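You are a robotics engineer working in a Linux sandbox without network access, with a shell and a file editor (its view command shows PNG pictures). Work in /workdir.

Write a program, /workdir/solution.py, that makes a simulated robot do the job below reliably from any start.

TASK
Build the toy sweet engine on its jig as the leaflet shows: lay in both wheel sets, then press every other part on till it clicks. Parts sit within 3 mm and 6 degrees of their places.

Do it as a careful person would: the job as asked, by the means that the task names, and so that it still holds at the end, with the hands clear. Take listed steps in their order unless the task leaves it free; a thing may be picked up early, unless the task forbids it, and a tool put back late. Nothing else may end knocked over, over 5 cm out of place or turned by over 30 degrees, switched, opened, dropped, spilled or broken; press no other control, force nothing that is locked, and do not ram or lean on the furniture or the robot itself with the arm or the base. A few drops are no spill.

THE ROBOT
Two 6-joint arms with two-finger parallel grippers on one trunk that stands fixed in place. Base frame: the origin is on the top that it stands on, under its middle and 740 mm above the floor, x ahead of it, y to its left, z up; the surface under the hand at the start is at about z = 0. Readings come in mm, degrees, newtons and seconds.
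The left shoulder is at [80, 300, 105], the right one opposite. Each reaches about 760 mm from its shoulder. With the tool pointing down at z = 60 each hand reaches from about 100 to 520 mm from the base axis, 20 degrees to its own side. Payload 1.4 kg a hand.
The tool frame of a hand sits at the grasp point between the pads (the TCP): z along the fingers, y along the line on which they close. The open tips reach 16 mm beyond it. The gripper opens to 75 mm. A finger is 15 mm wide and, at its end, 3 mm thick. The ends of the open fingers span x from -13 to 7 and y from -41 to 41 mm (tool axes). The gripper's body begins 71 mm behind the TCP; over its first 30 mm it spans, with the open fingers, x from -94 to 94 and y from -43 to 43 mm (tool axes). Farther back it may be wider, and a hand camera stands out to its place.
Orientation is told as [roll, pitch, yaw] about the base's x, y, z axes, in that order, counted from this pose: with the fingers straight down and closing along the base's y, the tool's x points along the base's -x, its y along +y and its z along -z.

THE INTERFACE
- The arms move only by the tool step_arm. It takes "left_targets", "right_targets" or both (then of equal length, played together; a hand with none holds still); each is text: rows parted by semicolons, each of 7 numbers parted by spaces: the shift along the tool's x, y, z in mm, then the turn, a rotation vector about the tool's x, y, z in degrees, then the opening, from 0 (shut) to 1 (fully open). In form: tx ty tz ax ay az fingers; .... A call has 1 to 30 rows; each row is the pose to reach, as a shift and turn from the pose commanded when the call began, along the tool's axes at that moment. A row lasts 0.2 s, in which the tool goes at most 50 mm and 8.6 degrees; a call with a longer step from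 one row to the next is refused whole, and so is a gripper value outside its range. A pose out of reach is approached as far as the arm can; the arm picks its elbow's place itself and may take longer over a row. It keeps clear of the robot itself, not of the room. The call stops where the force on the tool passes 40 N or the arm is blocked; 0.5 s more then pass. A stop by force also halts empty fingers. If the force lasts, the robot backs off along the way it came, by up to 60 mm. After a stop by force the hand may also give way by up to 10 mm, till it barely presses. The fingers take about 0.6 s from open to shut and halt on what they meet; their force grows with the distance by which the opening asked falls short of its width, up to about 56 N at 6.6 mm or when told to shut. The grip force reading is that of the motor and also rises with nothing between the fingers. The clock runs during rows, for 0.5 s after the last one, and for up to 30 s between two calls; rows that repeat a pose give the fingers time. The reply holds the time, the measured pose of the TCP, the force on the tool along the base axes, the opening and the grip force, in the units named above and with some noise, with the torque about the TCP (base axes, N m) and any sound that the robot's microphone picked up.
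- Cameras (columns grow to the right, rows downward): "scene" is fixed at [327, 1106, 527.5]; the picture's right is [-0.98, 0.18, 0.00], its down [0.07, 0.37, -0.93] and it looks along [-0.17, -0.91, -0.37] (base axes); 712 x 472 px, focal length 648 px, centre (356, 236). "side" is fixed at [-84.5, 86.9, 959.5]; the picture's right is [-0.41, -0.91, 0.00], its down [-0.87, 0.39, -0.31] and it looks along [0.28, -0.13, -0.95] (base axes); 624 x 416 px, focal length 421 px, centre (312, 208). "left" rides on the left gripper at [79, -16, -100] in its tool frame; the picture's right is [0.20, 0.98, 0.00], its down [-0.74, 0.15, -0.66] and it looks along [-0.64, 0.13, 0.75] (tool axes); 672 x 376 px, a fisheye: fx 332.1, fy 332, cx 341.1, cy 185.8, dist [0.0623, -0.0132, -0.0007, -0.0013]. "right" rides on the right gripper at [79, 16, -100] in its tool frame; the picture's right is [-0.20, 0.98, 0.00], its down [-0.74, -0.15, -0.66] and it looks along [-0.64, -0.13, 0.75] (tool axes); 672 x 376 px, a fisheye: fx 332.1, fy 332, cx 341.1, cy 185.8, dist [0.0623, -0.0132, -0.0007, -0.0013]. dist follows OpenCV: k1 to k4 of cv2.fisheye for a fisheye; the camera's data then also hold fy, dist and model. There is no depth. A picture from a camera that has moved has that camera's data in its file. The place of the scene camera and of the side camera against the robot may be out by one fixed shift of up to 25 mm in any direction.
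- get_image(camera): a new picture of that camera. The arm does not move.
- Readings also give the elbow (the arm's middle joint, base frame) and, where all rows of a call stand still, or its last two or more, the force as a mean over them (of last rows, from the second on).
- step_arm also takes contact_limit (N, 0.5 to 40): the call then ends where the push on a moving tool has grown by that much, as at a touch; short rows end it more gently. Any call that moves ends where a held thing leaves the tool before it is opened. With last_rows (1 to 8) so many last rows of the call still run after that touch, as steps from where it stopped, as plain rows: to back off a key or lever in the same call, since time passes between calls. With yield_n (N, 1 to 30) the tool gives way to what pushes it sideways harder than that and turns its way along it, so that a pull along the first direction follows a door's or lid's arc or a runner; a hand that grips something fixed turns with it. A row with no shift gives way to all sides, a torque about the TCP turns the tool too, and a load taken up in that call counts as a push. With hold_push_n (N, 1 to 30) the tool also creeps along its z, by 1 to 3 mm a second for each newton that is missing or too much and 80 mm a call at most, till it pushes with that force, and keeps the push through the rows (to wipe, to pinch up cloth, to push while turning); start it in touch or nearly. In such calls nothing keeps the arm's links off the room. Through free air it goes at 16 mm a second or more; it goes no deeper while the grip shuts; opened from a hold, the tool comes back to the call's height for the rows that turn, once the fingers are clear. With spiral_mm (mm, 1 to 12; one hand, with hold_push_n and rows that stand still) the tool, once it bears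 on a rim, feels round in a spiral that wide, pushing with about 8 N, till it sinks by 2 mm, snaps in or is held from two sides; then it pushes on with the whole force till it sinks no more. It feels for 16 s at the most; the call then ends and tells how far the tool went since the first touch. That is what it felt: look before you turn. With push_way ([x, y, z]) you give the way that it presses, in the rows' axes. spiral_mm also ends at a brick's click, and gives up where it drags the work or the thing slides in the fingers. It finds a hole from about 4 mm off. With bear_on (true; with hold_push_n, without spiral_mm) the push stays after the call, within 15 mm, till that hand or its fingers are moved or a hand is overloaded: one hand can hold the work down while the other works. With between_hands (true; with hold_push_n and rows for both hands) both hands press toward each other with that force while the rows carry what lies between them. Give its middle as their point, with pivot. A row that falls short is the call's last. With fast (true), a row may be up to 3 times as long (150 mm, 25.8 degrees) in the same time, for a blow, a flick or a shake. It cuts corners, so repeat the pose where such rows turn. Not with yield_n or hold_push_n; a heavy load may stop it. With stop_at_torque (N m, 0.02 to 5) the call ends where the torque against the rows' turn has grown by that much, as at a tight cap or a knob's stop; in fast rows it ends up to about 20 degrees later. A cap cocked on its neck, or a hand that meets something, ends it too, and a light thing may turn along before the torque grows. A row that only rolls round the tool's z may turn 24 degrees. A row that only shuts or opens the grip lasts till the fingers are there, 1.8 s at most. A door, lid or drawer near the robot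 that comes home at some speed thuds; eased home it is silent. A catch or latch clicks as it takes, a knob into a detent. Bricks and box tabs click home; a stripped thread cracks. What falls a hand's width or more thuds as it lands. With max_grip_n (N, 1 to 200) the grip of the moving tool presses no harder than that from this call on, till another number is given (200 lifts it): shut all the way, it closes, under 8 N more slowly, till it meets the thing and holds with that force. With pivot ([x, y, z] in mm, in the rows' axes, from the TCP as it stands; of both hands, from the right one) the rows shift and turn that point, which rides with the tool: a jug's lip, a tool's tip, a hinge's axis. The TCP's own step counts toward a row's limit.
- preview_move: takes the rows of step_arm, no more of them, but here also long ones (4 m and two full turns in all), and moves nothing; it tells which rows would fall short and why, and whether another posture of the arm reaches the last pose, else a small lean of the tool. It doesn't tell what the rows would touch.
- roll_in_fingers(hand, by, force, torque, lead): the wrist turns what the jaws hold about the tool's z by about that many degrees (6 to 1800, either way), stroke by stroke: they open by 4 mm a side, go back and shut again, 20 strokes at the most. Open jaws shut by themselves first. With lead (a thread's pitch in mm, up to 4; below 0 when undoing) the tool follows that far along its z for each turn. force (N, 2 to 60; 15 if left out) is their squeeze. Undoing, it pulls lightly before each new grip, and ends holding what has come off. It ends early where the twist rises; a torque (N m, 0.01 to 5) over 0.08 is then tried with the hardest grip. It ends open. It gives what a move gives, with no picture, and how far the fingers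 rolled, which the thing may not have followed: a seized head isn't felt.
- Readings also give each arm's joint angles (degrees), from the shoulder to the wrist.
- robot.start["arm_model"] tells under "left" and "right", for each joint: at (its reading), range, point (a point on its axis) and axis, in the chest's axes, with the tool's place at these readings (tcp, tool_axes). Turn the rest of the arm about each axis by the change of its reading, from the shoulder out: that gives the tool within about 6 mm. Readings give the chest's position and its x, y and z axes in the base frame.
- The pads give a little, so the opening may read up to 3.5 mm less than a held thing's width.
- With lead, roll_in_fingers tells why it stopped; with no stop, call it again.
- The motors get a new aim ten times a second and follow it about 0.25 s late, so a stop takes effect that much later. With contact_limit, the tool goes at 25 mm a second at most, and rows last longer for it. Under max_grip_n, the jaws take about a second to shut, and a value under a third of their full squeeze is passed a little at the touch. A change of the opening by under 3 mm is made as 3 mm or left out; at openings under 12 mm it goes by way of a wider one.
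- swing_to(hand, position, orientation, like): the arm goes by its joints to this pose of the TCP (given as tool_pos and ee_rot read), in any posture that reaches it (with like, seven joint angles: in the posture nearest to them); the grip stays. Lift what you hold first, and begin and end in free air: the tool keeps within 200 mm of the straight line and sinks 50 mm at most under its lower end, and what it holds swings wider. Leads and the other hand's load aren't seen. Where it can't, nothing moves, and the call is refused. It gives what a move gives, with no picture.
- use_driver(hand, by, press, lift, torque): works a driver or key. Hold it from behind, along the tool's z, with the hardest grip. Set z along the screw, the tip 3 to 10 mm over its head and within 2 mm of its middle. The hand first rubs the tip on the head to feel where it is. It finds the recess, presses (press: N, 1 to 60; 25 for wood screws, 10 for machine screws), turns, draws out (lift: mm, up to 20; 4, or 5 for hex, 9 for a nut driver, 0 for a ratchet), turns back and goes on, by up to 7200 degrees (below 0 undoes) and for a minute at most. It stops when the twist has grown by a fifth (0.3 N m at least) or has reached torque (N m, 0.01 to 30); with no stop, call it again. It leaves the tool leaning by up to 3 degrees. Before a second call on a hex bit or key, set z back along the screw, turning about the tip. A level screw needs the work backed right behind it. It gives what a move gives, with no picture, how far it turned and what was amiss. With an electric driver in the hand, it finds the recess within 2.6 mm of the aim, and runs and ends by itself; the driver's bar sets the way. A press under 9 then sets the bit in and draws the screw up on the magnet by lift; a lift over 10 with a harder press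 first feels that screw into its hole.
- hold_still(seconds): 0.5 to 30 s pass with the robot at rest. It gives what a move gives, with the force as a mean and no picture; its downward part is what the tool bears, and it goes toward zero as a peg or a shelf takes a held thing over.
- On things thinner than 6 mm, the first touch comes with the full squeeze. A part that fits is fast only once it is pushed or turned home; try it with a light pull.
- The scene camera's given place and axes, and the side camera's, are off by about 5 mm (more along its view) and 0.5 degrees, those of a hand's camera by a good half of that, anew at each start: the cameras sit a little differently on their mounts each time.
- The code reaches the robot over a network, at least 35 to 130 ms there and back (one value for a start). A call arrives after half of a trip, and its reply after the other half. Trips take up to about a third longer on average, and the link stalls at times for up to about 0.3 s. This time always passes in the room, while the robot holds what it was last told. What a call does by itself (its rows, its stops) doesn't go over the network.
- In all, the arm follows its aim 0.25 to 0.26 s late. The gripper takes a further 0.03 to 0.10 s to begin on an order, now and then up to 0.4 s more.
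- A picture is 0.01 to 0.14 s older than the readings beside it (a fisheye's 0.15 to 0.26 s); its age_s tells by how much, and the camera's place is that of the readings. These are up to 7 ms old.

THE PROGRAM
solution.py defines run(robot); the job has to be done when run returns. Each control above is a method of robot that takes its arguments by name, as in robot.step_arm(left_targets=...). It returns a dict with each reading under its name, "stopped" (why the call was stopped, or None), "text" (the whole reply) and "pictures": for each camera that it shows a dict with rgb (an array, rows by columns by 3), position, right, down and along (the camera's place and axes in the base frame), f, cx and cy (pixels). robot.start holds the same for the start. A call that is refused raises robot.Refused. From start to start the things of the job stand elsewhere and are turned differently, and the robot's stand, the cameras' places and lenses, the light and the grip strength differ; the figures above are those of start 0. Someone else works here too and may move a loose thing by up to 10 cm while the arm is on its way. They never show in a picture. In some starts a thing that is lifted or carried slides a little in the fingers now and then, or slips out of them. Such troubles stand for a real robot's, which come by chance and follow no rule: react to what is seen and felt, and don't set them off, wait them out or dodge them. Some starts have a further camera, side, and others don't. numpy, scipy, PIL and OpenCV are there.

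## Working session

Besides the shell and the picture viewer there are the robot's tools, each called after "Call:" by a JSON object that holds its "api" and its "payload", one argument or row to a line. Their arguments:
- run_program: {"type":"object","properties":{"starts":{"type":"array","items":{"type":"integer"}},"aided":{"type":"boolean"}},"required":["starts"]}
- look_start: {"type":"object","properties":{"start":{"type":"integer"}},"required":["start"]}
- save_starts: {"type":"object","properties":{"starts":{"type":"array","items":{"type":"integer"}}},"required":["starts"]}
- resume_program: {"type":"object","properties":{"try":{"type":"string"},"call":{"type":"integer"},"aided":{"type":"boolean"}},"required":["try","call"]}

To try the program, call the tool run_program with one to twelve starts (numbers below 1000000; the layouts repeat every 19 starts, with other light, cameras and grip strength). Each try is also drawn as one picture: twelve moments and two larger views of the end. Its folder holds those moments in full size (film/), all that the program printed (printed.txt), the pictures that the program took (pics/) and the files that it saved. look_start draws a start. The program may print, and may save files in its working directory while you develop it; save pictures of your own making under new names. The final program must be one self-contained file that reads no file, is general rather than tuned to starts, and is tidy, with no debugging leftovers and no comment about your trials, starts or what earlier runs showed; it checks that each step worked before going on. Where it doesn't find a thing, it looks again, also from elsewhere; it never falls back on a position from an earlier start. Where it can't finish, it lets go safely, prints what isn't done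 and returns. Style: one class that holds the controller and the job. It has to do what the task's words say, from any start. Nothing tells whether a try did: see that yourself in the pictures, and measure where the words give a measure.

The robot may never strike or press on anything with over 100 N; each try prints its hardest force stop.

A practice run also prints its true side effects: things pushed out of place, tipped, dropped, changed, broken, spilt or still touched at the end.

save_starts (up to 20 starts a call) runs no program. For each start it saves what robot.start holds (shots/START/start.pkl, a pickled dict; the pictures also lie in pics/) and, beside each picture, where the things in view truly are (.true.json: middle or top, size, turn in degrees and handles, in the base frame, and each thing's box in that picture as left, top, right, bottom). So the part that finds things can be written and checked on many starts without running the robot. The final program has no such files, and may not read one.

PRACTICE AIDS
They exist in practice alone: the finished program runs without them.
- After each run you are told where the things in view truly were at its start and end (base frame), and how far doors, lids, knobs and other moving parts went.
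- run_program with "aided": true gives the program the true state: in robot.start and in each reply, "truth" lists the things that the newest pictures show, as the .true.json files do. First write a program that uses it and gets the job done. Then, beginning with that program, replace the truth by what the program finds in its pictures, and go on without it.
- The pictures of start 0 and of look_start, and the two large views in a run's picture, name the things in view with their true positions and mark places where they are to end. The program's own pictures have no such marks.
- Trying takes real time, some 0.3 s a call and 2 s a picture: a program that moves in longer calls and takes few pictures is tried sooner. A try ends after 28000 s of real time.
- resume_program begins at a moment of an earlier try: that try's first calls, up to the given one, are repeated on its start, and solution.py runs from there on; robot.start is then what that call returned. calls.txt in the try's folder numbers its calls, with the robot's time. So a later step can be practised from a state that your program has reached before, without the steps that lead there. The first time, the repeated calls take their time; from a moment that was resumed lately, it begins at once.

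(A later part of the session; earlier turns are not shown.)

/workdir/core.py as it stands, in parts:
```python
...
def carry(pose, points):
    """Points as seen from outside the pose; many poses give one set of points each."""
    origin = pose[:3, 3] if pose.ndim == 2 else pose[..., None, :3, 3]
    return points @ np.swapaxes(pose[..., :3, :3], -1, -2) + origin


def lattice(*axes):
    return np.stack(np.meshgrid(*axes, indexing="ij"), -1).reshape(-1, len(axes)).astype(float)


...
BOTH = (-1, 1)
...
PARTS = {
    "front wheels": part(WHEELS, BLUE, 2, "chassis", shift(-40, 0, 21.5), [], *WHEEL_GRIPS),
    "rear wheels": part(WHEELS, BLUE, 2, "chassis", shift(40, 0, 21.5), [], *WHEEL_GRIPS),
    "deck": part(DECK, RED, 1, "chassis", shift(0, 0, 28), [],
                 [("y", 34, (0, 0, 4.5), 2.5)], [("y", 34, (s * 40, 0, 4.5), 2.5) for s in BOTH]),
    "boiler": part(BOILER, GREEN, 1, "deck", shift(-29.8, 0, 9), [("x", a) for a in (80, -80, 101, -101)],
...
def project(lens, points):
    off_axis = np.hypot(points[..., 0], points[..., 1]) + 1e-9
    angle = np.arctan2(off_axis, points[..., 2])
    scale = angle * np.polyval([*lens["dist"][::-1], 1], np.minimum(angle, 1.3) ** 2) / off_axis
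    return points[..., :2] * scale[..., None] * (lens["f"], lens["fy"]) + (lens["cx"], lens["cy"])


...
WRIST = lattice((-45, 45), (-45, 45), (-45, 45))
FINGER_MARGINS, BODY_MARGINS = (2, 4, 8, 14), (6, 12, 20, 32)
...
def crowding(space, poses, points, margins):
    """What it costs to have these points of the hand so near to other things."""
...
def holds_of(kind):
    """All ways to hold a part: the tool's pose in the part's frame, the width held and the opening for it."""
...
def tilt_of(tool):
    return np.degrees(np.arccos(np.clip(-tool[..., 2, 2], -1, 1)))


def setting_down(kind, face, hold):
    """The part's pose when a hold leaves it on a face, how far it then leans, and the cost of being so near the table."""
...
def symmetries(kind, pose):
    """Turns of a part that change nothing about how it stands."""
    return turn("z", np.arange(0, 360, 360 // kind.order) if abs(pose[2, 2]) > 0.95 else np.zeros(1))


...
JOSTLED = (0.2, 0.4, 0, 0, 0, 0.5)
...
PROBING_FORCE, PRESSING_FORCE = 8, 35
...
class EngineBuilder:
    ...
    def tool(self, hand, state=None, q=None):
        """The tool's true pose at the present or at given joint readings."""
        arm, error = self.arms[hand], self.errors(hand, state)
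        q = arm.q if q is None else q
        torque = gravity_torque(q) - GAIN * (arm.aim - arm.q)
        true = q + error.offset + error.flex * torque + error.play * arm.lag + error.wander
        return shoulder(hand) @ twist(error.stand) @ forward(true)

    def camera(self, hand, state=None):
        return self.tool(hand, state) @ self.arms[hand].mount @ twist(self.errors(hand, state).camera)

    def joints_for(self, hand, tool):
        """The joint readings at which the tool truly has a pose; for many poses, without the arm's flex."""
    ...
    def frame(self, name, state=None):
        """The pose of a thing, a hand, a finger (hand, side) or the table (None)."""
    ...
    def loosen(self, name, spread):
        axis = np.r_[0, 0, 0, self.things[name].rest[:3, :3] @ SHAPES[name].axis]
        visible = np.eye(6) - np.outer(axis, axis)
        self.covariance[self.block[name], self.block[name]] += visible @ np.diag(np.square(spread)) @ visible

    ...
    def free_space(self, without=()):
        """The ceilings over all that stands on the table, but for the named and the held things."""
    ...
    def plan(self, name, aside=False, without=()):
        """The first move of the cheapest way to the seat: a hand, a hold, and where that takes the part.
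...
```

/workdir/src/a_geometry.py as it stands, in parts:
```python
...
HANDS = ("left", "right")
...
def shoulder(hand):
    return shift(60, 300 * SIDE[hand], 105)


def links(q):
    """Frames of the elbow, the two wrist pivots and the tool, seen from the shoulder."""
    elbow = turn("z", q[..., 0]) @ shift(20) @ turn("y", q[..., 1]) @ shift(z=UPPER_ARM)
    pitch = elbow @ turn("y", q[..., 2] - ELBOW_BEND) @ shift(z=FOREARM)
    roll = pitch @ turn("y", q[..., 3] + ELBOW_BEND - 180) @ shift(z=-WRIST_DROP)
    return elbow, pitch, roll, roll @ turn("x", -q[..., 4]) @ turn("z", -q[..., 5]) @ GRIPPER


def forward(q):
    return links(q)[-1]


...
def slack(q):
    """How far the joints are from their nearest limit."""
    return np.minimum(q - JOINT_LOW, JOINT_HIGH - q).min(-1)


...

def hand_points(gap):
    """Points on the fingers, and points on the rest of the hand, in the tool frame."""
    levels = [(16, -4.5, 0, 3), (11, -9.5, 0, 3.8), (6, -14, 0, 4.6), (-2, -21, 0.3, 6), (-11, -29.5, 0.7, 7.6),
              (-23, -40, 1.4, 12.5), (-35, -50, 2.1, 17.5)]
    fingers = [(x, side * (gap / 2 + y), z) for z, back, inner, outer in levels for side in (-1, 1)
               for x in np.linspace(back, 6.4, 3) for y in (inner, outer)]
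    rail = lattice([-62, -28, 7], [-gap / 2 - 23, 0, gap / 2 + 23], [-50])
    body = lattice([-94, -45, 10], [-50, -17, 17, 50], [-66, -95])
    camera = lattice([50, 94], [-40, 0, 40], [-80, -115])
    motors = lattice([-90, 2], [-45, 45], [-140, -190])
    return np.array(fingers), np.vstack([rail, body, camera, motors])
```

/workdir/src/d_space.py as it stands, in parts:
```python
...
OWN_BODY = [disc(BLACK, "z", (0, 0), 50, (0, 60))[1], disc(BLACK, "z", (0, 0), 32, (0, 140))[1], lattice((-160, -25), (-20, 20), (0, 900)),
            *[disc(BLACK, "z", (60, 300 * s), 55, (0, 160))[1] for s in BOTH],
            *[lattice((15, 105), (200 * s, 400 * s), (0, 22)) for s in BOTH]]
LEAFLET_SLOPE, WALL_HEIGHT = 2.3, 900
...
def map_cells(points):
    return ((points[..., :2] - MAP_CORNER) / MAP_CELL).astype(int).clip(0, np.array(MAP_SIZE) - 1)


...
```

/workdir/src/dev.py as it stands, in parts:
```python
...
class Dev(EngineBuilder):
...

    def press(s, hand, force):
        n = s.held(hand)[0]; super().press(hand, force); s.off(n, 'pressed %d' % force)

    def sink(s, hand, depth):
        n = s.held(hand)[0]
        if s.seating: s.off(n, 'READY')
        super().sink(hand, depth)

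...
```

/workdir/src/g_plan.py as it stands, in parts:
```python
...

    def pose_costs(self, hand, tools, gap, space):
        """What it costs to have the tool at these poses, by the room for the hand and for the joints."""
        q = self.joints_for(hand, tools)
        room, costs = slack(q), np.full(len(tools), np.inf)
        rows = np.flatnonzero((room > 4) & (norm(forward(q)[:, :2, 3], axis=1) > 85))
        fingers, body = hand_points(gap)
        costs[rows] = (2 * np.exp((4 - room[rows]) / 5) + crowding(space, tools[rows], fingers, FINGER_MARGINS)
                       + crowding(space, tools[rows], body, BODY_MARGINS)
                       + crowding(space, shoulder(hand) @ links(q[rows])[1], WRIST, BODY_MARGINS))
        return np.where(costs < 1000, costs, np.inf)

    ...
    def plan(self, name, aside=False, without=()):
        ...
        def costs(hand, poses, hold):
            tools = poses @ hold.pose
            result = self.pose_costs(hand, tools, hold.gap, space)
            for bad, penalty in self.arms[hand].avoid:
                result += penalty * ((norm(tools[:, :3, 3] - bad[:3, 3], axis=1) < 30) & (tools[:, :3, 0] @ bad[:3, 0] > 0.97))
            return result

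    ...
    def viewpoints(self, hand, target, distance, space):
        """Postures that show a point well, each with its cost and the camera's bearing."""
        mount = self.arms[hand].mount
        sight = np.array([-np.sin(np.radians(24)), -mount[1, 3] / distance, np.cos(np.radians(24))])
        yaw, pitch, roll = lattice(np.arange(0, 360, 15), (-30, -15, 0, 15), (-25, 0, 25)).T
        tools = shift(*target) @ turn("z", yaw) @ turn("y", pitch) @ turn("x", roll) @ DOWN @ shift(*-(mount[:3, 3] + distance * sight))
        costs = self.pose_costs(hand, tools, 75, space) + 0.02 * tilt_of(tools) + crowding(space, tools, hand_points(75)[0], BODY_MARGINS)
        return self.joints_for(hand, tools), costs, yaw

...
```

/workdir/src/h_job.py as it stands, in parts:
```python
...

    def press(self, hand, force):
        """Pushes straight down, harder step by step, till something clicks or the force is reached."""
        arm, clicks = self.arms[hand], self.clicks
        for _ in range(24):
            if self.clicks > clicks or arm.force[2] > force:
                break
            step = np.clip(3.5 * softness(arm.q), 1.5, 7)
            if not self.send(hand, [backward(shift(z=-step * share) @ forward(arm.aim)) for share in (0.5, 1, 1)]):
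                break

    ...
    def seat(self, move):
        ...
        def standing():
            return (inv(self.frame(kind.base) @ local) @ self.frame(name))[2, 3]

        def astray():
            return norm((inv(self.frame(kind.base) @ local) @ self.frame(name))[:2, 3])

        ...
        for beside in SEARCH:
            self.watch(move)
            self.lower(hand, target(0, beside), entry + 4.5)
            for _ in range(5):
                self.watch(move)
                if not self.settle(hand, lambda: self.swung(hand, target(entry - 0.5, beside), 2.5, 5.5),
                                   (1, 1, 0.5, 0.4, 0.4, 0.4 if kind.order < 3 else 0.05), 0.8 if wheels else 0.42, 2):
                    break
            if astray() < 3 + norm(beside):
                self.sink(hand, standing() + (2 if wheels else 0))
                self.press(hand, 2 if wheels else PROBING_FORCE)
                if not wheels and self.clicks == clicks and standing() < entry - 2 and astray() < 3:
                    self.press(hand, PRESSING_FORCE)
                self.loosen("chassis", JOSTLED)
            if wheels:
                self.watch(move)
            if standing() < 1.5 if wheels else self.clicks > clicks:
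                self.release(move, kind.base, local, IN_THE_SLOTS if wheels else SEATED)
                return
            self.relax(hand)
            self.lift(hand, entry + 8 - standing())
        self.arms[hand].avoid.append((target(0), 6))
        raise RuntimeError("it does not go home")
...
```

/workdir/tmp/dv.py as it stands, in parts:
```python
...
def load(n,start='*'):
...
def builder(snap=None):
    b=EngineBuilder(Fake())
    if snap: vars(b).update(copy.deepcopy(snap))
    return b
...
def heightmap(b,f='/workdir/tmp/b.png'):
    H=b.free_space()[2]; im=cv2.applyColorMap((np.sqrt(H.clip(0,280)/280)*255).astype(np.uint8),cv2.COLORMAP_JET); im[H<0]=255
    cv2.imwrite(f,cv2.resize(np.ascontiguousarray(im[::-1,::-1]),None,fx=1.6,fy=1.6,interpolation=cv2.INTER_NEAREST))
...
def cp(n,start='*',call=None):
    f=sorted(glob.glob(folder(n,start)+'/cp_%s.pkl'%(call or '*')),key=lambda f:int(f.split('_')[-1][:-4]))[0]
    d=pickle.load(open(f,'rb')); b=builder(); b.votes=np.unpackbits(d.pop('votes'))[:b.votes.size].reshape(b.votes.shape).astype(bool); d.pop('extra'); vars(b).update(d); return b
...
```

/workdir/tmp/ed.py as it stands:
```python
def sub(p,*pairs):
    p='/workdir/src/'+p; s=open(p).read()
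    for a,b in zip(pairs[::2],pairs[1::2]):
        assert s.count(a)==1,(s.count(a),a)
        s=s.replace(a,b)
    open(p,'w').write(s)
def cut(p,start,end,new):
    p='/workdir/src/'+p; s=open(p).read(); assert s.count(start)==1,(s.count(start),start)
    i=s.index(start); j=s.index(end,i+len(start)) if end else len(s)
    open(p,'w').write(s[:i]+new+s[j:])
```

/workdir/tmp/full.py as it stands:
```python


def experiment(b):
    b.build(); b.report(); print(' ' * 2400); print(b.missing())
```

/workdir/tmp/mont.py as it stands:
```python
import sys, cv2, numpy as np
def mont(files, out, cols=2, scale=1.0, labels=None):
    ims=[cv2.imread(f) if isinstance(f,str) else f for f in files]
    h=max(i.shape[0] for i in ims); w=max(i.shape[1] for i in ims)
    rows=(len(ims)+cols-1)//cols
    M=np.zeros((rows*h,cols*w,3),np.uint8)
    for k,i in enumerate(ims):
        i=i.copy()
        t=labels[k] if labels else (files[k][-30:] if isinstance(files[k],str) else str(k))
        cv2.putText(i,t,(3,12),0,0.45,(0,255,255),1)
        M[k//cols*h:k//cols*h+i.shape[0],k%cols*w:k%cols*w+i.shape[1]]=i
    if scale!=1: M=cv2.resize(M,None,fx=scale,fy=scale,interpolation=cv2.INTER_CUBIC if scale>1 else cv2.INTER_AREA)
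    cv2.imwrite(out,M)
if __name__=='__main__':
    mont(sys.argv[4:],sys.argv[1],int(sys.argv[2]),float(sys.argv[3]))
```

```bash
cd /workdir && cat > tmp/p.py <<'E'
from ed import *
sub('a_geometry.py','''def hand_points(gap):
    """Points on the fingers, and points on the rest of the hand, in the tool frame."""''','''def hand_points(gap, stroke=0):
    """Points on the fingers, and points on the rest of the hand, in the tool frame.
    With a stroke, the fingers fill the room that they cross in closing by so much."""''',
"for y in (inner, outer)]","for y in (inner - stroke / 2, outer)]")
sub('g_plan.py','''    def pose_costs(self, hand, tools, gap, space):''','''    def pose_costs(self, hand, tools, space, gap, stroke=0):''',
"fingers, body = hand_points(gap)\n","fingers, body = hand_points(gap, stroke)\n",
"self.pose_costs(hand, tools, hold.gap, space)","self.pose_costs(hand, tools, space, hold.gap, hold.gap - hold.width)",
"self.pose_costs(hand, tools, 75, space)","self.pose_costs(hand, tools, space, 75)")
E
python3 tmp/p.py && ./mk.sh tmp/full.py; grep -v "^  look" runs/016_start0/printed.txt | sed -n 14,40p | cut -c1-250; cat > tmp/t.py <<'E'
from dv import *
b=cp(16,0,93); heightmap(b)
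name='front wheels'; kind=PARTS[name]; space=b.free_space([name]); start=b.frame(name)
for hand in HANDS:
  for h in holds_of(kind):
    r=setting_down(kind,kind.faces[0],h)
    if r and not r.lean:
      for s in symmetries(kind,start)[:1+h.rank]:
        T=(start@s@h.pose)[None]; q=b.joints_for(hand,T); f,bd=hand_points(h.gap,h.gap-h.width)
        if slack(q)[0]>-5: print(hand,h.width,'tilt %.0f'%(tilt_of(T[0])*np.sign(-T[0,2,0])),q[0].round(),'slack %.0f'%slack(q)[0],'r %.0f'%norm(forward(q)[0,:2,3]),crowding(space,T,f,FINGER_MARGINS),crowding(space,T,bd,BODY_MARGINS),crowding(space,shoulder(hand)@links(q)[1],WRIST,BODY_MARGINS))
E
python3 tmp/t.py
```

```text
    right {'offset': [0.36, -0.04, 0.11, -0.82, -0.85, 1.26], 'flex': [-0.0, 0.07, 0.07, 0.33, 0.83, 0.18], 'play': [0.11, -0.0, -0.01, 0.2, 0.1, 0.3], 'stand': [-6.09, -4.75, 1.33, 0.14, -0.84, 0.0], 'camera': [-3.32, 2.26, -3.75, -0.15, 0.13, 0.1]}
      fric [[0.38, 0.38, 0.42, 0.55, 0.7, 0.86], [0.16, 0.13, 0.13, 0.11, 0.17, 0.16], [0.0, -0.02, -0.02, -0.03, -0.01, -0.0], [-0.07, 0.02, -0.01, -0.09, -0.03, -0.1]] stic [0.15 0.15 0.15 0.15 0.15 0.15]
== checkpoint advance front wheels call 74 real 95s
  PLAN front wheels face 0 0.6s None
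   ROOM front wheels
  PLAN front wheels face 0 0.6s None
  PLAN front wheels face 0 0.6s None
  PLAN front wheels face 0 0.6s None
  PLAN front wheels face 0 0.6s None
  PLAN front wheels face 0 0.6s None
front wheels: no hand can get at it
== checkpoint advance front wheels call 93 real 122s
  PLAN front wheels face 0 0.6s None
   ROOM front wheels
  PLAN front wheels face 0 0.6s None
  PLAN front wheels face 0 0.6s None
  PLAN front wheels face 0 0.6s None
  PLAN front wheels face 0 0.6s None
  PLAN front wheels face 0 0.7s None
front wheels: no hand can get at it
== checkpoint advance front wheels call 112 real 150s
  PLAN front wheels face 0 0.6s None
   ROOM front wheels
  PLAN front wheels face 0 0.6s None
  PLAN front wheels face 0 0.6s None
  PLAN front wheels face 0 0.6s None
  PLAN front wheels face 0 0.6s None
left 49 tilt -5 [   7.  -55.  158.   72.    3. -121.] slack -3 r 111 [1000.] [1000.] [0.]
left 49 tilt -10 [  21.  -58.  159.   73.    8. -107.] slack 2 r 108 [1000.] [1000.] [0.]
left 49 tilt -15 [ 37. -58. 161.  73.  14. -91.] slack 2 r 104 [1000.] [1000.] [0.]
left 49 tilt -20 [ 53. -55. 162.  74.  18. -75.] slack 5 r 100 [1000.] [1000.] [0.]
left 49 tilt -25 [ 66. -48. 164.  73.  21. -60.] slack 4 r 96 [1000.] [1000.] [0.]
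left 49 tilt -30 [ 76. -40. 165.  71.  22. -48.] slack 3 r 93 [1000.] [1000.] [0.3]
left 49 tilt -35 [ 84. -31. 166.  68.  23. -39.] slack 2 r 91 [1000.] [1000.] [0.3]
left 49 tilt -40 [ 90. -21. 166.  64.  23. -32.] slack 2 r 89 [1000.] [1000.] [0.3]
left 49 tilt 45 [ 41. -57. 161.  74.  44.  94.] slack 3 r 102 [1000.] [1000.] [0.]
left 49 tilt 40 [ 25. -63. 160.  68.  37.  73.] slack -3 r 106 [1000.] [1000.] [0.]
left 49 tilt 35 [ 11. -64. 159.  63.  29.  57.] slack -4 r 109 [3.] [1000.] [0.]
left 49 tilt 30 [ -1. -61. 158.  59.  21.  47.] slack -1 r 111 [1.] [1000.] [0.]
left 49 tilt 25 [-10. -56. 157.  57.  15.  39.] slack 4 r 113 [1.] [1000.] [0.]
left 49 tilt 20 [-16. -51. 155.  56.  10.  34.] slack 9 r 114 [0.3] [1000.] [0.]
left 49 tilt 15 [-21. -44. 154.  55.   7.  29.] slack 14 r 116 [0.3] [1000.] [0.]
left 49 tilt 10 [-25. -38. 152.  55.   4.  26.] slack 16 r 117 [0.] [1000.] [0.]
left 49 tilt 5 [-28. -32. 149.  55.   2.  24.] slack 19 r 118 [0.] [1000.] [0.]
left 49 tilt -0 [-30. -25. 147.  55.  -0.  21.] slack 21 r 118 [0.] [1000.] [0.]
left 49 tilt -5 [-32. -19. 145.  56.  -2.  20.] slack 23 r 119 [0.] [1000.] [0.]
left 49 tilt -10 [-34. -13. 142.  58.  -3.  18.] slack 26 r 120 [0.] [1000.] [0.]
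left 49 tilt -15 [-35.  -7. 140.  59.  -4.  16.] slack 28 r 120 [0.3] [1000.] [0.]
left 49 tilt -20 [-36.  -1. 138.  61.  -5.  15.] slack 27 r 120 [0.3] [1000.] [0.]
left 49 tilt -25 [-37.   4. 135.  62.  -6.  14.] slack 26 r 120 [0.3] [1000.] [0.]
left 49 tilt -30 [-38.  10. 133.  64.  -6.  13.] slack 24 r 120 [1.] [1000.] [0.]
left 49 tilt -35 [-38.  15. 130.  66.  -7.  12.] slack 22 r 120 [3.] [1000.] [0.]
left 49 tilt -40 [-39.  20. 128.  69.  -8.  11.] slack 19 r 120 [1000.] [1000.] [0.]
left 28 tilt 45 [ -64.  -34.  156.   68.  -43. -108.] slack 10 r 119 [0.3] [1000.] [0.]
left 28 tilt 40 [-56. -39. 156.  65. -40. -95.] slack 12 r 121 [0.3] [1000.] [0.]
left 28 tilt 35 [-46. -43. 155.  62. -35. -84.] slack 13 r 122 [0.3] [1000.] [0.]
left 28 tilt 30 [-37. -44. 155.  60. -29. -74.] slack 13 r 124 [1.] [1000.] [0.]
left 28 tilt 25 [-28. -44. 154.  58. -23. -65.] slack 14 r 125 [1.] [1000.] [0.]
left 28 tilt 20 [-23. -35. 151.  71.  17. 120.] slack -2 r 110 [1000.] [1000.] [0.]
left 28 tilt 20 [-20. -42. 153.  56. -18. -57.] slack 15 r 126 [3.] [1000.] [0.]
left 28 tilt 15 [-32. -39. 151.  69.  14. 111.] slack 7 r 111 [1000.] [1000.] [0.]
left 28 tilt 15 [-13. -39. 152.  55. -13. -51.] slack 16 r 126 [1000.] [1000.] [0.]
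left 28 tilt 10 [-41. -41. 152.  68.  10. 101.] slack 16 r 110 [1000.] [1000.] [0.]
left 28 tilt 10 [ -8. -35. 150.  55.  -8. -46.] slack 18 r 127 [1000.] [1000.] [0.]
left 28 tilt 5 [-51. -42. 153.  66.   5.  91.] slack 15 r 110 [1000.] [1000.] [0.]
left 28 tilt 5 [ -3. -30. 149.  55.  -4. -41.] slack 19 r 127 [3.] [1000.] [0.]
left 28 tilt -0 [-60. -42. 154.  65.   0.  81.] slack 14 r 109 [1000.] [1000.] [0.]
left 28 tilt 0 [  1. -25. 147.  55.  -1. -37.] slack 21 r 127 [1000.] [1000.] [0.]
left 28 tilt -5 [-69. -40. 154.  64.  -4.  72.] slack 14 r 108 [1000.] [1000.] [0.]
left 28 tilt -5 [  5. -19. 145.  56.   2. -33.] slack 23 r 127 [1000.] [1000.] [0.]
left 28 tilt -10 [-77. -36. 154.  63.  -9.  64.] slack 14 r 107 [1000.] [1000.] [0.]
left 28 tilt -10 [  8. -14. 143.  57.   4. -30.] slack 25 r 127 [1000.] [1000.] [0.]
left 28 tilt -15 [-84. -31. 154.  62. -12.  57.] slack 14 r 105 [1000.] [1000.] [0.]
left 28 tilt -15 [ 10.  -8. 141.  58.   6. -28.] slack 27 r 127 [1000.] [1000.] [0.]
left 28 tilt -20 [-89. -26. 154.  61. -15.  51.] slack 14 r 104 [1000.] [1000.] [0.]
left 28 tilt -20 [ 12.  -3. 139.  59.   8. -25.] slack 29 r 127 [1000.] [1000.] [0.]
left 28 tilt -25 [-94. -20. 153.  61. -17.  45.] slack 15 r 103 [1000.] [1000.] [0.]
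left 28 tilt -25 [ 14.   3. 137.  61.  10. -23.] slack 27 r 127 [1000.] [1000.] [0.]
left 28 tilt -30 [-98. -13. 152.  60. -19.  40.] slack 16 r 102 [1000.] [1000.] [0.]
left 28 tilt -30 [ 15.   8. 134.  62.  11. -20.] slack 26 r 126 [1000.] [1000.] [0.]
left 28 tilt -35 [-101.   -7.  152.   60.  -21.   36.] slack 16 r 101 [1000.] [1000.] [0.]
left 28 tilt -35 [ 16.  13. 132.  64.  12. -18.] slack 24 r 126 [1000.] [1000.] [0.]
left 28 tilt -40 [-103.    0.  150.   59.  -23.   32.] slack 18 r 100 [1000.] [1000.] [0.]
left 28 tilt -40 [ 17.  19. 130.  66.  13. -16.] slack 22 r 125 [1000.] [1000.] [0.]
left 28 tilt 35 [ -72.  -34.  153.   72.  -32. -114.] slack 4 r 105 [1000.] [1000.] [0.]
left 28 tilt 30 [ -63.  -38.  153.   70.  -29. -103.] slack 15 r 106 [1000.] [1000.] [0.]
left 28 tilt 25 [-53. -42. 153.  67. -25. -92.] slack 15 r 107 [1000.] [1000.] [0.]
left 28 tilt 20 [-44. -43. 153.  65. -20. -82.] slack 15 r 107 [3.] [1000.] [0.]
left 28 tilt 15 [-34. -43. 153.  63. -15. -72.] slack 15 r 107 [1000.] [1000.] [0.]
left 28 tilt 10 [-25. -41. 152.  62.  -9. -64.] slack 16 r 107 [3.] [1000.] [0.]
left 28 tilt 5 [-18. -38. 152.  61.  -5. -56.] slack 16 r 107 [1.] [1000.] [0.]
left 28 tilt 5 [-26. -39. 152.  66.   4. 116.] slack 2 r 129 [1.] [1000.] [0.]
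left 28 tilt 0 [-11. -34. 151.  60.  -1. -50.] slack 17 r 106 [1.] [1000.] [0.]
left 28 tilt -0 [-35. -41. 153.  65.  -0. 107.] slack 11 r 128 [1.] [1000.] [0.]
left 28 tilt -5 [ -6. -29. 150.  60.   3. -44.] slack 18 r 106 [1.] [1000.] [0.]
left 28 tilt -5 [-44. -42. 155.  64.  -5.  98.] slack 13 r 126 [1.] [1000.] [0.]
left 28 tilt -10 [ -2. -23. 149.  59.   6. -40.] slack 19 r 105 [3.] [1000.] [0.]
left 28 tilt -10 [-53. -41. 156.  63. -10.  89.] slack 12 r 125 [1000.] [1000.] [0.]
left 28 tilt -15 [  2. -18. 148.  59.   8. -35.] slack 20 r 105 [1000.] [1000.] [0.]
left 28 tilt -15 [-62. -39. 157.  62. -14.  79.] slack 11 r 123 [1000.] [1000.] [0.]
left 28 tilt -20 [  5. -12. 146.  60.  10. -32.] slack 22 r 104 [1000.] [1000.] [0.]
left 28 tilt -20 [-70. -35. 158.  61. -18.  71.] slack 10 r 121 [1000.] [1000.] [0.]
left 28 tilt -25 [  7.  -6. 145.  60.  12. -29.] slack 23 r 104 [1000.] [1000.] [0.]
left 28 tilt -25 [-77. -30. 158.  60. -22.  63.] slack 10 r 119 [1000.] [1000.] [0.]
left 28 tilt -30 [  9.  -0. 143.  61.  14. -26.] slack 25 r 103 [1000.] [1000.] [0.]
left 28 tilt -30 [-82. -24. 158.  59. -25.  56.] slack 10 r 118 [1000.] [1000.] [0.]
left 28 tilt -35 [ 11.   6. 141.  62.  15. -23.] slack 26 r 103 [1000.] [1000.] [0.]
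left 28 tilt -35 [-87. -17. 158.  58. -27.  49.] slack 10 r 116 [1000.] [1000.] [0.]
left 28 tilt -40 [ 13.  12. 139.  63.  16. -20.] slack 25 r 102 [1000.] [1000.] [0.]
left 28 tilt -40 [-91.  -9. 158.  56. -29.  44.] slack 10 r 115 [1000.] [1000.] [0.]
right 49 tilt 45 [ 71.  56.  52.  45. -37. -51.] slack 24 r 571 [0.] [1000.] [0.]
right 49 tilt 40 [ 72.  60.  42.  54. -33. -51.] slack 14 r 572 [0.] [1000.] [0.]
right 49 tilt 35 [ 74.  68.  25.  67. -28. -52.] slack -3 r 572 [0.] [1000.] [0.]
right 49 tilt -20 [ 70.  63.  40.  68. -17. 120.] slack -2 r 571 [0.3] [1000.] [0.]
right 49 tilt -25 [ 69.  59.  49.  60. -22. 120.] slack -2 r 571 [0.3] [1000.] [0.]
right 49 tilt -30 [ 68.  56.  57.  53. -26. 120.] slack -2 r 570 [1.] [1000.] [0.]
right 49 tilt -35 [ 67.  55.  62.  46. -31. 120.] slack -2 r 570 [3.] [1000.] [0.]
right 49 tilt -40 [ 66.  54.  68.  40. -35. 121.] slack -3 r 570 [1000.] [1000.] [0.]
right 28 tilt 45 [84. 53. 59. 33. 29. 33.] slack 31 r 585 [0.3] [1000.] [0.3]
right 28 tilt 40 [83. 58. 48. 44. 26. 34.] slack 20 r 586 [0.3] [1000.] [0.3]
right 28 tilt 35 [82. 66. 30. 57. 23. 35.] slack 2 r 586 [0.3] [1000.] [0.]
right 28 tilt 45 [87. 46. 72. 29. 31. 37.] slack 44 r 553 [1000.] [1000.] [0.]
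right 28 tilt 40 [86. 49. 64. 38. 28. 38.] slack 36 r 553 [1000.] [1000.] [0.]
right 28 tilt 35 [85. 53. 55. 47. 24. 38.] slack 27 r 554 [1000.] [1000.] [0.]
right 28 tilt 30 [84. 58. 43. 57. 20. 39.] slack 15 r 554 [1000.] [1000.] [0.]
```

View /workdir/tmp/b.png

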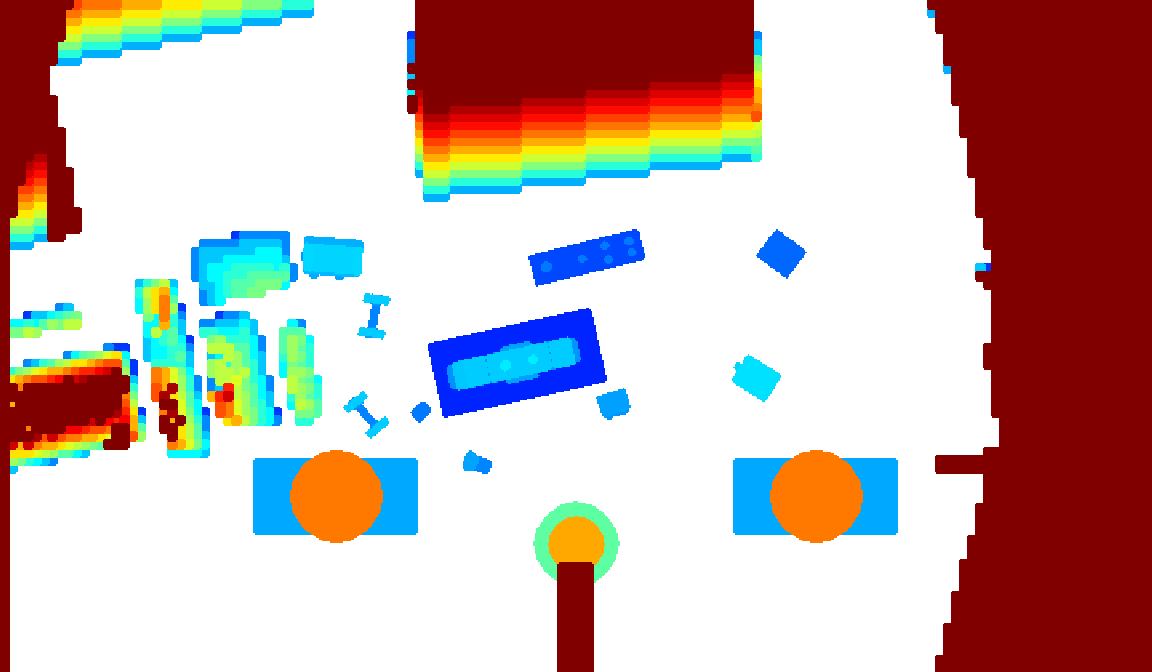

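```bash
cd /workdir && cat > tmp/t.py <<'E'
from dv import *
c=[]
for n,st in [(16,0),(16,4),(16,3)]:
  G=load(n,st)
  for L in G['looks']:
    b=builder(L['after']); eye=inv(b.camera(L['hand']))
    for s in BOTH:
        p=carry(eye,np.array([60,300*s,60.])); u=project(L['picture'],p)
        if p[2]>0 and abs(u[0]-336)<270 and 60<u[1]<300 and (abs(u[0]-336)>150 or u[1]<130): c.append((norm(p),n,st,L['n'],s,L,eye,u))
c.sort(key=lambda x:x[0]); ims=[]; used=[]
for d,n,st,k,s,L,eye,u in c:
    pos=inv(eye)[:3,3]-(60,300*s,0)
    if any(norm(pos-o)<90 for o in used): continue
    used.append(pos); Z=2.5
    im=cv2.resize((255*(L['picture']['rgb'][:,:,::-1]/255.)**.55).astype(np.uint8),None,fx=Z,fy=Z,interpolation=cv2.INTER_CUBIC)
    a=np.radians(np.arange(0,360,6))
    for r,z,col in [(55,0,(0,0,255)),(40,20,(0,255,0)),(40,60,(255,255,0)),(40,105,(255,0,255))]:
        for p in project(L['picture'],carry(eye,np.c_[60+r*np.cos(a),300*s+r*np.sin(a),z+0*a])): cv2.circle(im,tuple((p*Z).astype(int)),1,col,-1)
    R=np.vstack([lattice(np.arange(15,106,5),[200*s,400*s],[22]),lattice([15,105],np.arange(200,400,5)*s,[22])])
    for p in project(L['picture'],carry(eye,R)): cv2.circle(im,tuple((p*Z).astype(int)),1,(0,255,255),-1)
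    x=int(np.clip(u[0]*Z-250,0,672*Z-500)); y=int(np.clip(u[1]*Z-250,0,376*Z-500)); ims.append(im[y:y+500,x:x+500].copy()); print(n,st,k,L['hand'],s,pos.round())
    if len(ims)==6: break
mont(ims,'tmp/a.png',3,1.0)
E
python3 tmp/t.py
```

```text
16 0 80 left 1 [ 88. -73. 212.]
16 4 383 right -1 [188. 122. 172.]
16 0 53 right 1 [ 115. -343.  177.]
16 3 9 left 1 [  -7. -271.  359.]
16 3 37 right -1 [-11. 263. 370.]
16 3 46 right -1 [253.  70. 371.]
```

View /workdir/tmp/a.png

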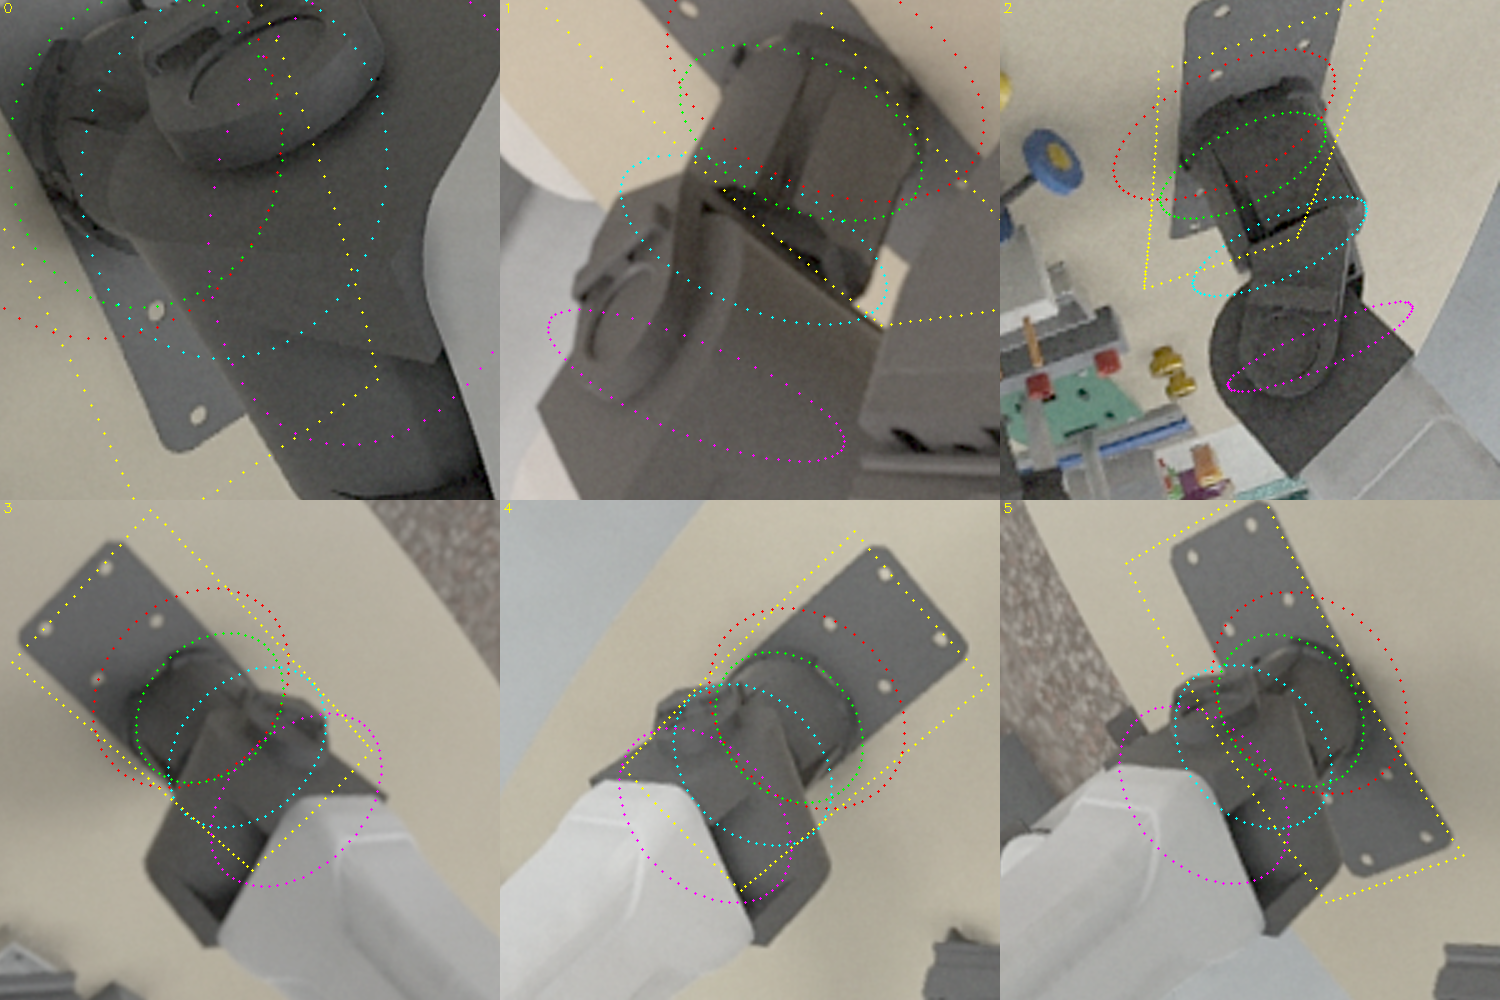

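```bash
cd /workdir && cat > tmp/p.py <<'E'
from ed import *
sub('a_geometry.py',"[-50, -17, 17, 50], [-66, -95]","[-43, -15, 15, 43], [-68, -95]",
"motors = lattice([-90, 2], [-45, 45], [-140, -190])","motors = lattice([-80, -8], [-36, 36], [-140, -190])")
sub('d_space.py',"(60, 300 * s), 55, (0, 160))","(60, 300 * s), 40, (0, 140))","lattice((15, 105), (200 * s, 400 * s), (0, 22))","lattice((20, 100), (198 * s, 402 * s), (0, 8))")
E
python3 tmp/p.py && ./mk.sh tmp/full.py; cat > tmp/t.py <<'E'
from dv import *
b=cp(16,0,93)
name='front wheels'; kind=PARTS[name]; space=b.free_space([name]); start=b.frame(name)
for hand in HANDS:
  for h in holds_of(kind)[::2]:
    r=setting_down(kind,kind.faces[0],h)
    if r and not r.lean:
      for s in symmetries(kind,start)[:1+h.rank]:
        T=(start@s@h.pose)[None]; q=b.joints_for(hand,T); f,bd=hand_points(h.gap,h.gap-h.width)
        P=carry(T[0],bd); d=space[6][tuple(map_cells(P).T)]-P[:,2]
        if slack(q)[0]>4 and crowding(space,T,f,FINGER_MARGINS)<999: print(hand,h.width,'tilt %.0f'%(tilt_of(T[0])*np.sign(-T[0,2,0])),q[0].round(),crowding(space,T,bd,BODY_MARGINS),(d>0).sum(),bd[d.argmax()],P[d.argmax()].round(),d.max().round())
print(b.plan(name))
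E
python3 tmp/t.py
```

```text
left 49 tilt 20 [-16. -51. 155.  56.  10.  34.] [1000.] 4 [ 94. -40. -80.] [ 54. 327.  67.] 79.0
left 49 tilt 10 [-25. -38. 152.  55.   4.  26.] [1000.] 4 [ 94. -40. -80.] [ 61. 318.  86.] 60.0
left 49 tilt -0 [-30. -25. 147.  55.  -0.  21.] [1000.] 2 [ 94. -40. -80.] [ 71. 307. 104.] 42.0
left 49 tilt -10 [-34. -13. 142.  58.  -3.  18.] [1000.] 1 [ 94. -40. -80.] [ 82. 294. 119.] 27.0
left 49 tilt -20 [-36.  -1. 138.  61.  -5.  15.] [1000.] 1 [ 94. -40. -80.] [ 94. 280. 130.] 16.0
left 49 tilt -30 [-38.  10. 133.  64.  -6.  13.] [3.] 0 [-94. -43. -68.] [207. 142.  34.] -1.0
left 28 tilt 40 [-56. -39. 156.  65. -40. -95.] [3.] 0 [ 94.   0. -80.] [ 79. 192.  23.] -9.0
left 28 tilt 30 [-37. -44. 155.  60. -29. -74.] [1.] 0 [-62.  45. -50.] [167. 326.  97.] -24.0
left 28 tilt 20 [-20. -42. 153.  56. -18. -57.] [1000.] 1 [-62.  45. -50.] [178. 335.  92.] 1.0
left 28 tilt 10 [-41. -41. 152.  68.  10. 101.] [1000.] 1 [ 94. -40. -80.] [201. 349.  86.] 7.0
left 28 tilt -0 [-60. -42. 154.  65.   0.  81.] [3.] 0 [ 94. -40. -80.] [190. 340. 104.] -21.0
left 28 tilt -10 [-77. -36. 154.  63.  -9.  64.] [3.] 0 [ 94. -40. -80.] [177. 329. 119.] -36.0
left 28 tilt -20 [-89. -26. 154.  61. -15.  51.] [3.] 0 [-62.   0. -50.] [ 85. 197.  49.] -35.0
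left 28 tilt -30 [-98. -13. 152.  60. -19.  40.] [3.] 0 [-94. -43. -68.] [ 25. 203.  34.] -20.0
left 28 tilt -40 [-103.    0.  150.   59.  -23.   32.] [1000.] 1 [-94. -43. -68.] [ 24. 202.  13.] 1.0
left 28 tilt 30 [ -63.  -38.  153.   70.  -29. -103.] [3.] 0 [ 94.  40. -80.] [ 24. 198.  45.] -31.0
left 28 tilt 20 [-44. -43. 153.  65. -20. -82.] [3.] 0 [  7. -45. -50.] [155. 198.  68.] -47.0
left 28 tilt 10 [-25. -41. 152.  62.  -9. -64.] [3.] 0 [-94.  43. -68.] [178. 333. 107.] -24.0
left 28 tilt 0 [-11. -34. 151.  60.  -1. -50.] [3.] 0 [-94.  43. -68.] [190. 343.  92.] -9.0
left 28 tilt -0 [-35. -41. 153.  65.  -0. 107.] [1.] 0 [ 50. -40. -80.] [189. 338. 104.] -21.0
left 28 tilt -10 [ -2. -23. 149.  59.   6. -40.] [1000.] 2 [-62.  45. -50.] [171. 330.  62.] 21.0
left 28 tilt -10 [-53. -41. 156.  63. -10.  89.] [3.] 0 [ 94. -40. -80.] [209. 356. 119.] -26.0
left 28 tilt -20 [-70. -35. 158.  61. -18.  71.] [3.] 0 [-62. -45. -50.] [ 87. 259.  49.] -35.0
left 28 tilt -30 [-82. -24. 158.  59. -25.  56.] [3.] 0 [-94. -15. -68.] [ 75. 209.  34.] -20.0
left 28 tilt -40 [-91.  -9. 158.  56. -29.  44.] [1000.] 2 [-94. -15. -68.] [ 74. 208.  13.] 1.0
right 49 tilt 40 [ 72.  60.  42.  54. -33. -51.] [1000.] 1 [ 94.  40. -80.] [215. 138.  23.] 11.0
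right 28 tilt 40 [83. 58. 48. 44. 26. 34.] [3.] 0 [ 94.   0. -80.] [ 79. 192.  23.] -9.0
right 28 tilt 40 [86. 49. 64. 38. 28. 38.] [3.] 0 [ 94.  40. -80.] [ 21. 196.  23.] -9.0
right 28 tilt 30 [84. 58. 43. 57. 20. 39.] [3.] 0 [ 94.  40. -80.] [ 24. 198.  45.] -31.0
namespace(name='front wheels', hand='left', hold=namespace(pose=array([[ 0.,  1., -0., -0.],
       [ 1., -0., -0., 20.],
       [-0.,  0., -1., 10.],
       [ 0.,  0.,  0.,  1.]]), width=28, gap=44, rank=1), face=0, pose=array([[  0.  ,  -1.  ,   0.  , 340.  ],
       [  1.  ,   0.  ,   0.  , 160.  ],
       [  0.  ,   0.  ,   1.  ,  14.03],
       [  0.  ,   0.  ,   0.  ,   1.  ]]), cost=np.float64(7.50455149413396))
```

```bash
cd /workdir && cat > tmp/p.py <<'E'
from ed import *
sub('h_job.py','''    def press(self, hand, force):
        """Pushes straight down, harder step by step, till something clicks or the force is reached."""
        arm, clicks = self.arms[hand], self.clicks
        for _ in range(24):
            if self.clicks > clicks or arm.force[2] > force:
                break''','''    def press(self, hand, force, depth):
        """Pushes straight down, harder step by step, till something clicks or the force or the depth is reached."""
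        arm, clicks, bottom = self.arms[hand], self.clicks, self.tool(hand)[2, 3] - depth
        for _ in range(24):
            if self.clicks > clicks or arm.force[2] > force or self.tool(hand)[2, 3] < bottom:
                break''',
'''            if astray() < 3 + norm(beside):
                self.sink(hand, standing() + (2 if wheels else 0))
                self.press(hand, 2 if wheels else PROBING_FORCE)
                if not wheels and self.clicks == clicks and standing() < entry - 2 and astray() < 3:
                    self.press(hand, PRESSING_FORCE)
                self.loosen("chassis", JOSTLED)
''','''            if astray() > 3.5 + norm(beside):
                break
            self.sink(hand, standing() + (2 if wheels else 0))
            self.press(hand, 2 if wheels else PROBING_FORCE, standing() + 4)
            if not wheels and self.clicks == clicks and standing() < entry - 2 and astray() < 3:
                self.press(hand, PRESSING_FORCE, standing() + 4)
            self.loosen("chassis", JOSTLED)
''')
sub('dev.py',"def press(s, hand, force):","def press(s, hand, force, depth):","super().press(hand, force);","super().press(hand, force, depth);")
E
python3 tmp/p.py && ./mk.sh tmp/full.py
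```

```text
(no output)
```

Call:
{"api": "run_program", "payload": {
  "starts": [0,1,2,3,5,6,7,8,10,12,13,14],
  "aided": true
}}

```text
start 0: the program ran to its end; ended at 925 s after 554 calls; force stops 0; side effects: none; picture: runs/017_start0/film.png
truly, at the start (base frame, mm): wheel set middle [170.0, 264.0, 14.0], turned -50.0 degrees; wheel set middle [294.0, 253.0, 14.0], turned -99.0 degrees; engine deck middle [365.0, -13.0, 8.0], turned -77.0 degrees; sweet-filled boiler middle [365.0, 306.0, 15.0], turned -95.0 degrees; engine cab middle [215.0, -221.0, 16.0], turned 148.0 degrees; cab roof middle [368.0, -257.0, 7.0], turned 53.0 degrees; coal bunker middle [182.0, -45.0, 11.0], turned -162.0 degrees; engine chimney middle [109.0, 126.0, 9.0], turned -109.0 degrees; steam dome middle [175.0, 195.0, 8.0], turned -46.0 degrees; hopper lid middle [356.0, 415.0, 15.0], turned -78.0 degrees; straw magazine middle [223.0, 346.0, 32.0], turned 12.0 degrees; spill pan middle [217.0, 422.0, 9.0], turned 12.0 degrees; filling nozzle middle [320.0, 525.0, 20.0], turned -78.0 degrees; filling nozzle middle [275.0, 516.0, 20.0], turned -78.0 degrees; filling nozzle middle [230.0, 506.0, 20.0], turned -78.0 degrees; engine chassis middle [234.0, 80.0, 24.0], turned -78.0 degrees
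truly, at the end (base frame, mm): wheel set middle [226.0, 113.0, 21.0], turned 102.0 degrees; wheel set middle [243.0, 35.0, 21.0], turned -78.0 degrees; engine deck middle [365.0, -13.0, 8.0], turned -77.0 degrees; sweet-filled boiler middle [365.0, 306.0, 15.0], turned -95.0 degrees; engine cab middle [215.0, -221.0, 16.0], turned 148.0 degrees; cab roof middle [368.0, -257.0, 7.0], turned 53.0 degrees; coal bunker middle [182.0, -45.0, 11.0], turned -162.0 degrees; engine chimney middle [109.0, 126.0, 9.0], turned -109.0 degrees; steam dome middle [160.0, 179.0, 8.0], turned -139.0 degrees; straw magazine middle [223.0, 346.0, 32.0], turned 12.0 degrees; spill pan middle [217.0, 422.0, 9.0], turned 12.0 degrees; filling nozzle middle [230.0, 506.0, 20.0], turned -78.0 degrees; filling nozzle middle [185.0, 496.0, 20.0], turned -78.0 degrees; filling nozzle middle [275.0, 516.0, 20.0], turned -78.0 degrees; filling nozzle middle [140.0, 487.0, 20.0], turned -78.0 degrees; hopper lid middle [356.0, 415.0, 15.0], turned -78.0 degrees
                                                                                                                                                                                                                                                                                                                                                                                                                                                                                                                                                                                                                                                                                                                                                                                                                                                                                                                                                                                                                                                                                                                                                                                                                                                                                                                                                                                                   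                                                                                                                                                                                                                                                                                                                                                                                                                                                                                                                                                                                                                                                                                                                                                                     
['deck', 'boiler', 'cab', 'bunker', 'roof', 'chimney', 'dome']
calls 545 pictures 122 real 819s cpu 126s
NOTES ['#114 front wheels: the fingers do not get round it', '#132 room front wheels', '#218 room deck', '#245 room deck', '#272 room deck', '#299 room deck', '#326 room deck', '#353 room deck', '#380 room deck', '#407 room deck', '#434 room deck', '#461 room deck', '#488 room deck', '#515 room deck'] []

start 1: the program ran to its end; ended at 603 s after 375 calls; force stops 0; side effects: none; picture: runs/017_start1/film.png
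truly, at the start (base frame, mm): wheel set middle [122.0, 94.0, 14.0], turned -59.0 degrees; wheel set middle [376.0, 29.0, 14.0], turned -114.0 degrees; engine deck middle [383.0, -88.0, 8.0], turned -111.0 degrees; sweet-filled boiler middle [480.0, -247.0, 15.0], turned -145.0 degrees; engine cab middle [99.0, 18.0, 16.0], turned 70.0 degrees; cab roof middle [156.0, -66.0, 7.0], turned -144.0 degrees; coal bunker middle [278.0, -229.0, 11.0], turned 41.0 degrees; engine chimney middle [157.0, -159.0, 9.0], turned -125.0 degrees; steam dome middle [308.0, -155.0, 8.0], turned -1.0 degrees; hopper lid middle [396.0, 315.0, 15.0], turned -79.0 degrees; filling nozzle middle [362.0, 426.0, 20.0], turned -79.0 degrees; straw magazine middle [261.0, 249.0, 32.0], turned 11.0 degrees; filling nozzle middle [317.0, 417.0, 20.0], turned -79.0 degrees; spill pan middle [257.0, 324.0, 9.0], turned 11.0 degrees; filling nozzle middle [271.0, 409.0, 20.0], turned -79.0 degrees; nozzle drying block middle [271.0, 409.0, 12.0], turned 11.0 degrees
truly, at the end (base frame, mm): wheel set middle [273.0, -65.0, 21.0], turned -79.0 degrees; wheel set middle [259.0, 14.0, 21.0], turned 104.0 degrees; engine deck middle [383.0, -88.0, 8.0], turned -111.0 degrees; sweet-filled boiler middle [480.0, -247.0, 15.0], turned -145.0 degrees; engine cab middle [99.0, 18.0, 16.0], turned 70.0 degrees; cab roof middle [156.0, -66.0, 7.0], turned -144.0 degrees; coal bunker middle [278.0, -229.0, 11.0], turned 41.0 degrees; engine chimney middle [157.0, -159.0, 9.0], turned -125.0 degrees; steam dome middle [308.0, -155.0, 8.0], turned -1.0 degrees; filling nozzle middle [181.0, 392.0, 20.0], turned -79.0 degrees; filling nozzle middle [317.0, 417.0, 20.0], turned -79.0 degrees; nozzle drying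 block middle [271.0, 409.0, 12.0], turned 11.0 degrees; spill pan middle [257.0, 324.0, 9.0], turned 11.0 degrees; straw magazine middle [261.0, 249.0, 32.0], turned 11.0 degrees; hopper lid middle [396.0, 315.0, 15.0], turned -79.0 degrees; powder stirrer middle [326.0, 592.0, 12.0], turned -79.0 degrees
                                                                                                                                                                                                                                                                                                                                                                                                                                                                                                                                                                                                                                                                                                                                                                                                                                                                                                                                                                                                                                                                                                                                                                                                                                                                                                                                                                                                                                                                                                                                                                                                                                                                                                                                                                                                                                                                                                                                                                                                                                                                                                                                                                            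       
['deck', 'boiler', 'cab', 'bunker', 'roof', 'chimney', 'dome']
calls 375 pictures 118 real 653s cpu 107s
NOTES ['#80 front wheels: it is not where it was', '#82 find front wheels', '#153 room deck', '#173 room deck', '#191 room deck', '#209 room deck', '#227 room deck', '#245 room deck', '#263 room deck', '#281 room deck', '#299 room deck', '#317 room deck', '#335 room deck', '#353 room deck'] []

start 2: the program ran to its end; ended at 853 s after 461 calls; force stops 0; side effects: none; picture: runs/017_start2/film.png
truly, at the start (base frame, mm): wheel set middle [159.0, 190.0, 14.0], turned -93.0 degrees; wheel set middle [285.0, 221.0, 14.0], turned -91.0 degrees; engine deck middle [389.0, -10.0, 8.0], turned -75.0 degrees; sweet-filled boiler middle [385.0, -175.0, 15.0], turned 121.0 degrees; engine cab middle [170.0, -148.0, 16.0], turned 80.0 degrees; cab roof middle [256.0, -206.0, 7.0], turned -111.0 degrees; coal bunker middle [397.0, 94.0, 11.0], turned -174.0 degrees; engine chimney middle [163.0, 97.0, 9.0], turned -116.0 degrees; steam dome middle [291.0, -149.0, 8.0], turned 0.0 degrees; hopper lid middle [414.0, 340.0, 15.0], turned -89.0 degrees; straw magazine middle [269.0, 298.0, 32.0], turned 1.0 degrees; spill pan middle [278.0, 373.0, 9.0], turned 1.0 degrees; filling nozzle middle [399.0, 454.0, 20.0], turned -89.0 degrees; filling nozzle middle [353.0, 454.0, 20.0], turned -89.0 degrees; filling nozzle middle [307.0, 453.0, 20.0], turned -89.0 degrees; nozzle drying block middle [307.0, 453.0, 12.0], turned 1.0 degrees
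truly, at the end (base frame, mm): wheel set middle [226.0, 68.0, 21.0], turned -89.0 degrees; wheel set middle [229.0, -12.0, 21.0], turned -88.0 degrees; engine deck middle [389.0, -10.0, 8.0], turned -75.0 degrees; sweet-filled boiler middle [385.0, -175.0, 15.0], turned 121.0 degrees; engine cab middle [170.0, -148.0, 16.0], turned 80.0 degrees; cab roof middle [256.0, -206.0, 7.0], turned -111.0 degrees; coal bunker middle [397.0, 94.0, 11.0], turned -174.0 degrees; engine chimney middle [163.0, 97.0, 9.0], turned -116.0 degrees; steam dome middle [291.0, -149.0, 8.0], turned 0.0 degrees; straw magazine middle [269.0, 298.0, 32.0], turned 1.0 degrees; spill pan middle [278.0, 373.0, 9.0], turned 1.0 degrees; nozzle drying block middle [307.0, 453.0, 12.0], turned 1.0 degrees; filling nozzle middle [353.0, 454.0, 20.0], turned -89.0 degrees; filling nozzle middle [399.0, 454.0, 20.0], turned -89.0 degrees; hopper lid middle [414.0, 340.0, 15.0], turned -89.0 degrees; engine chassis middle [228.0, 34.0, 24.0], turned -89.0 degrees
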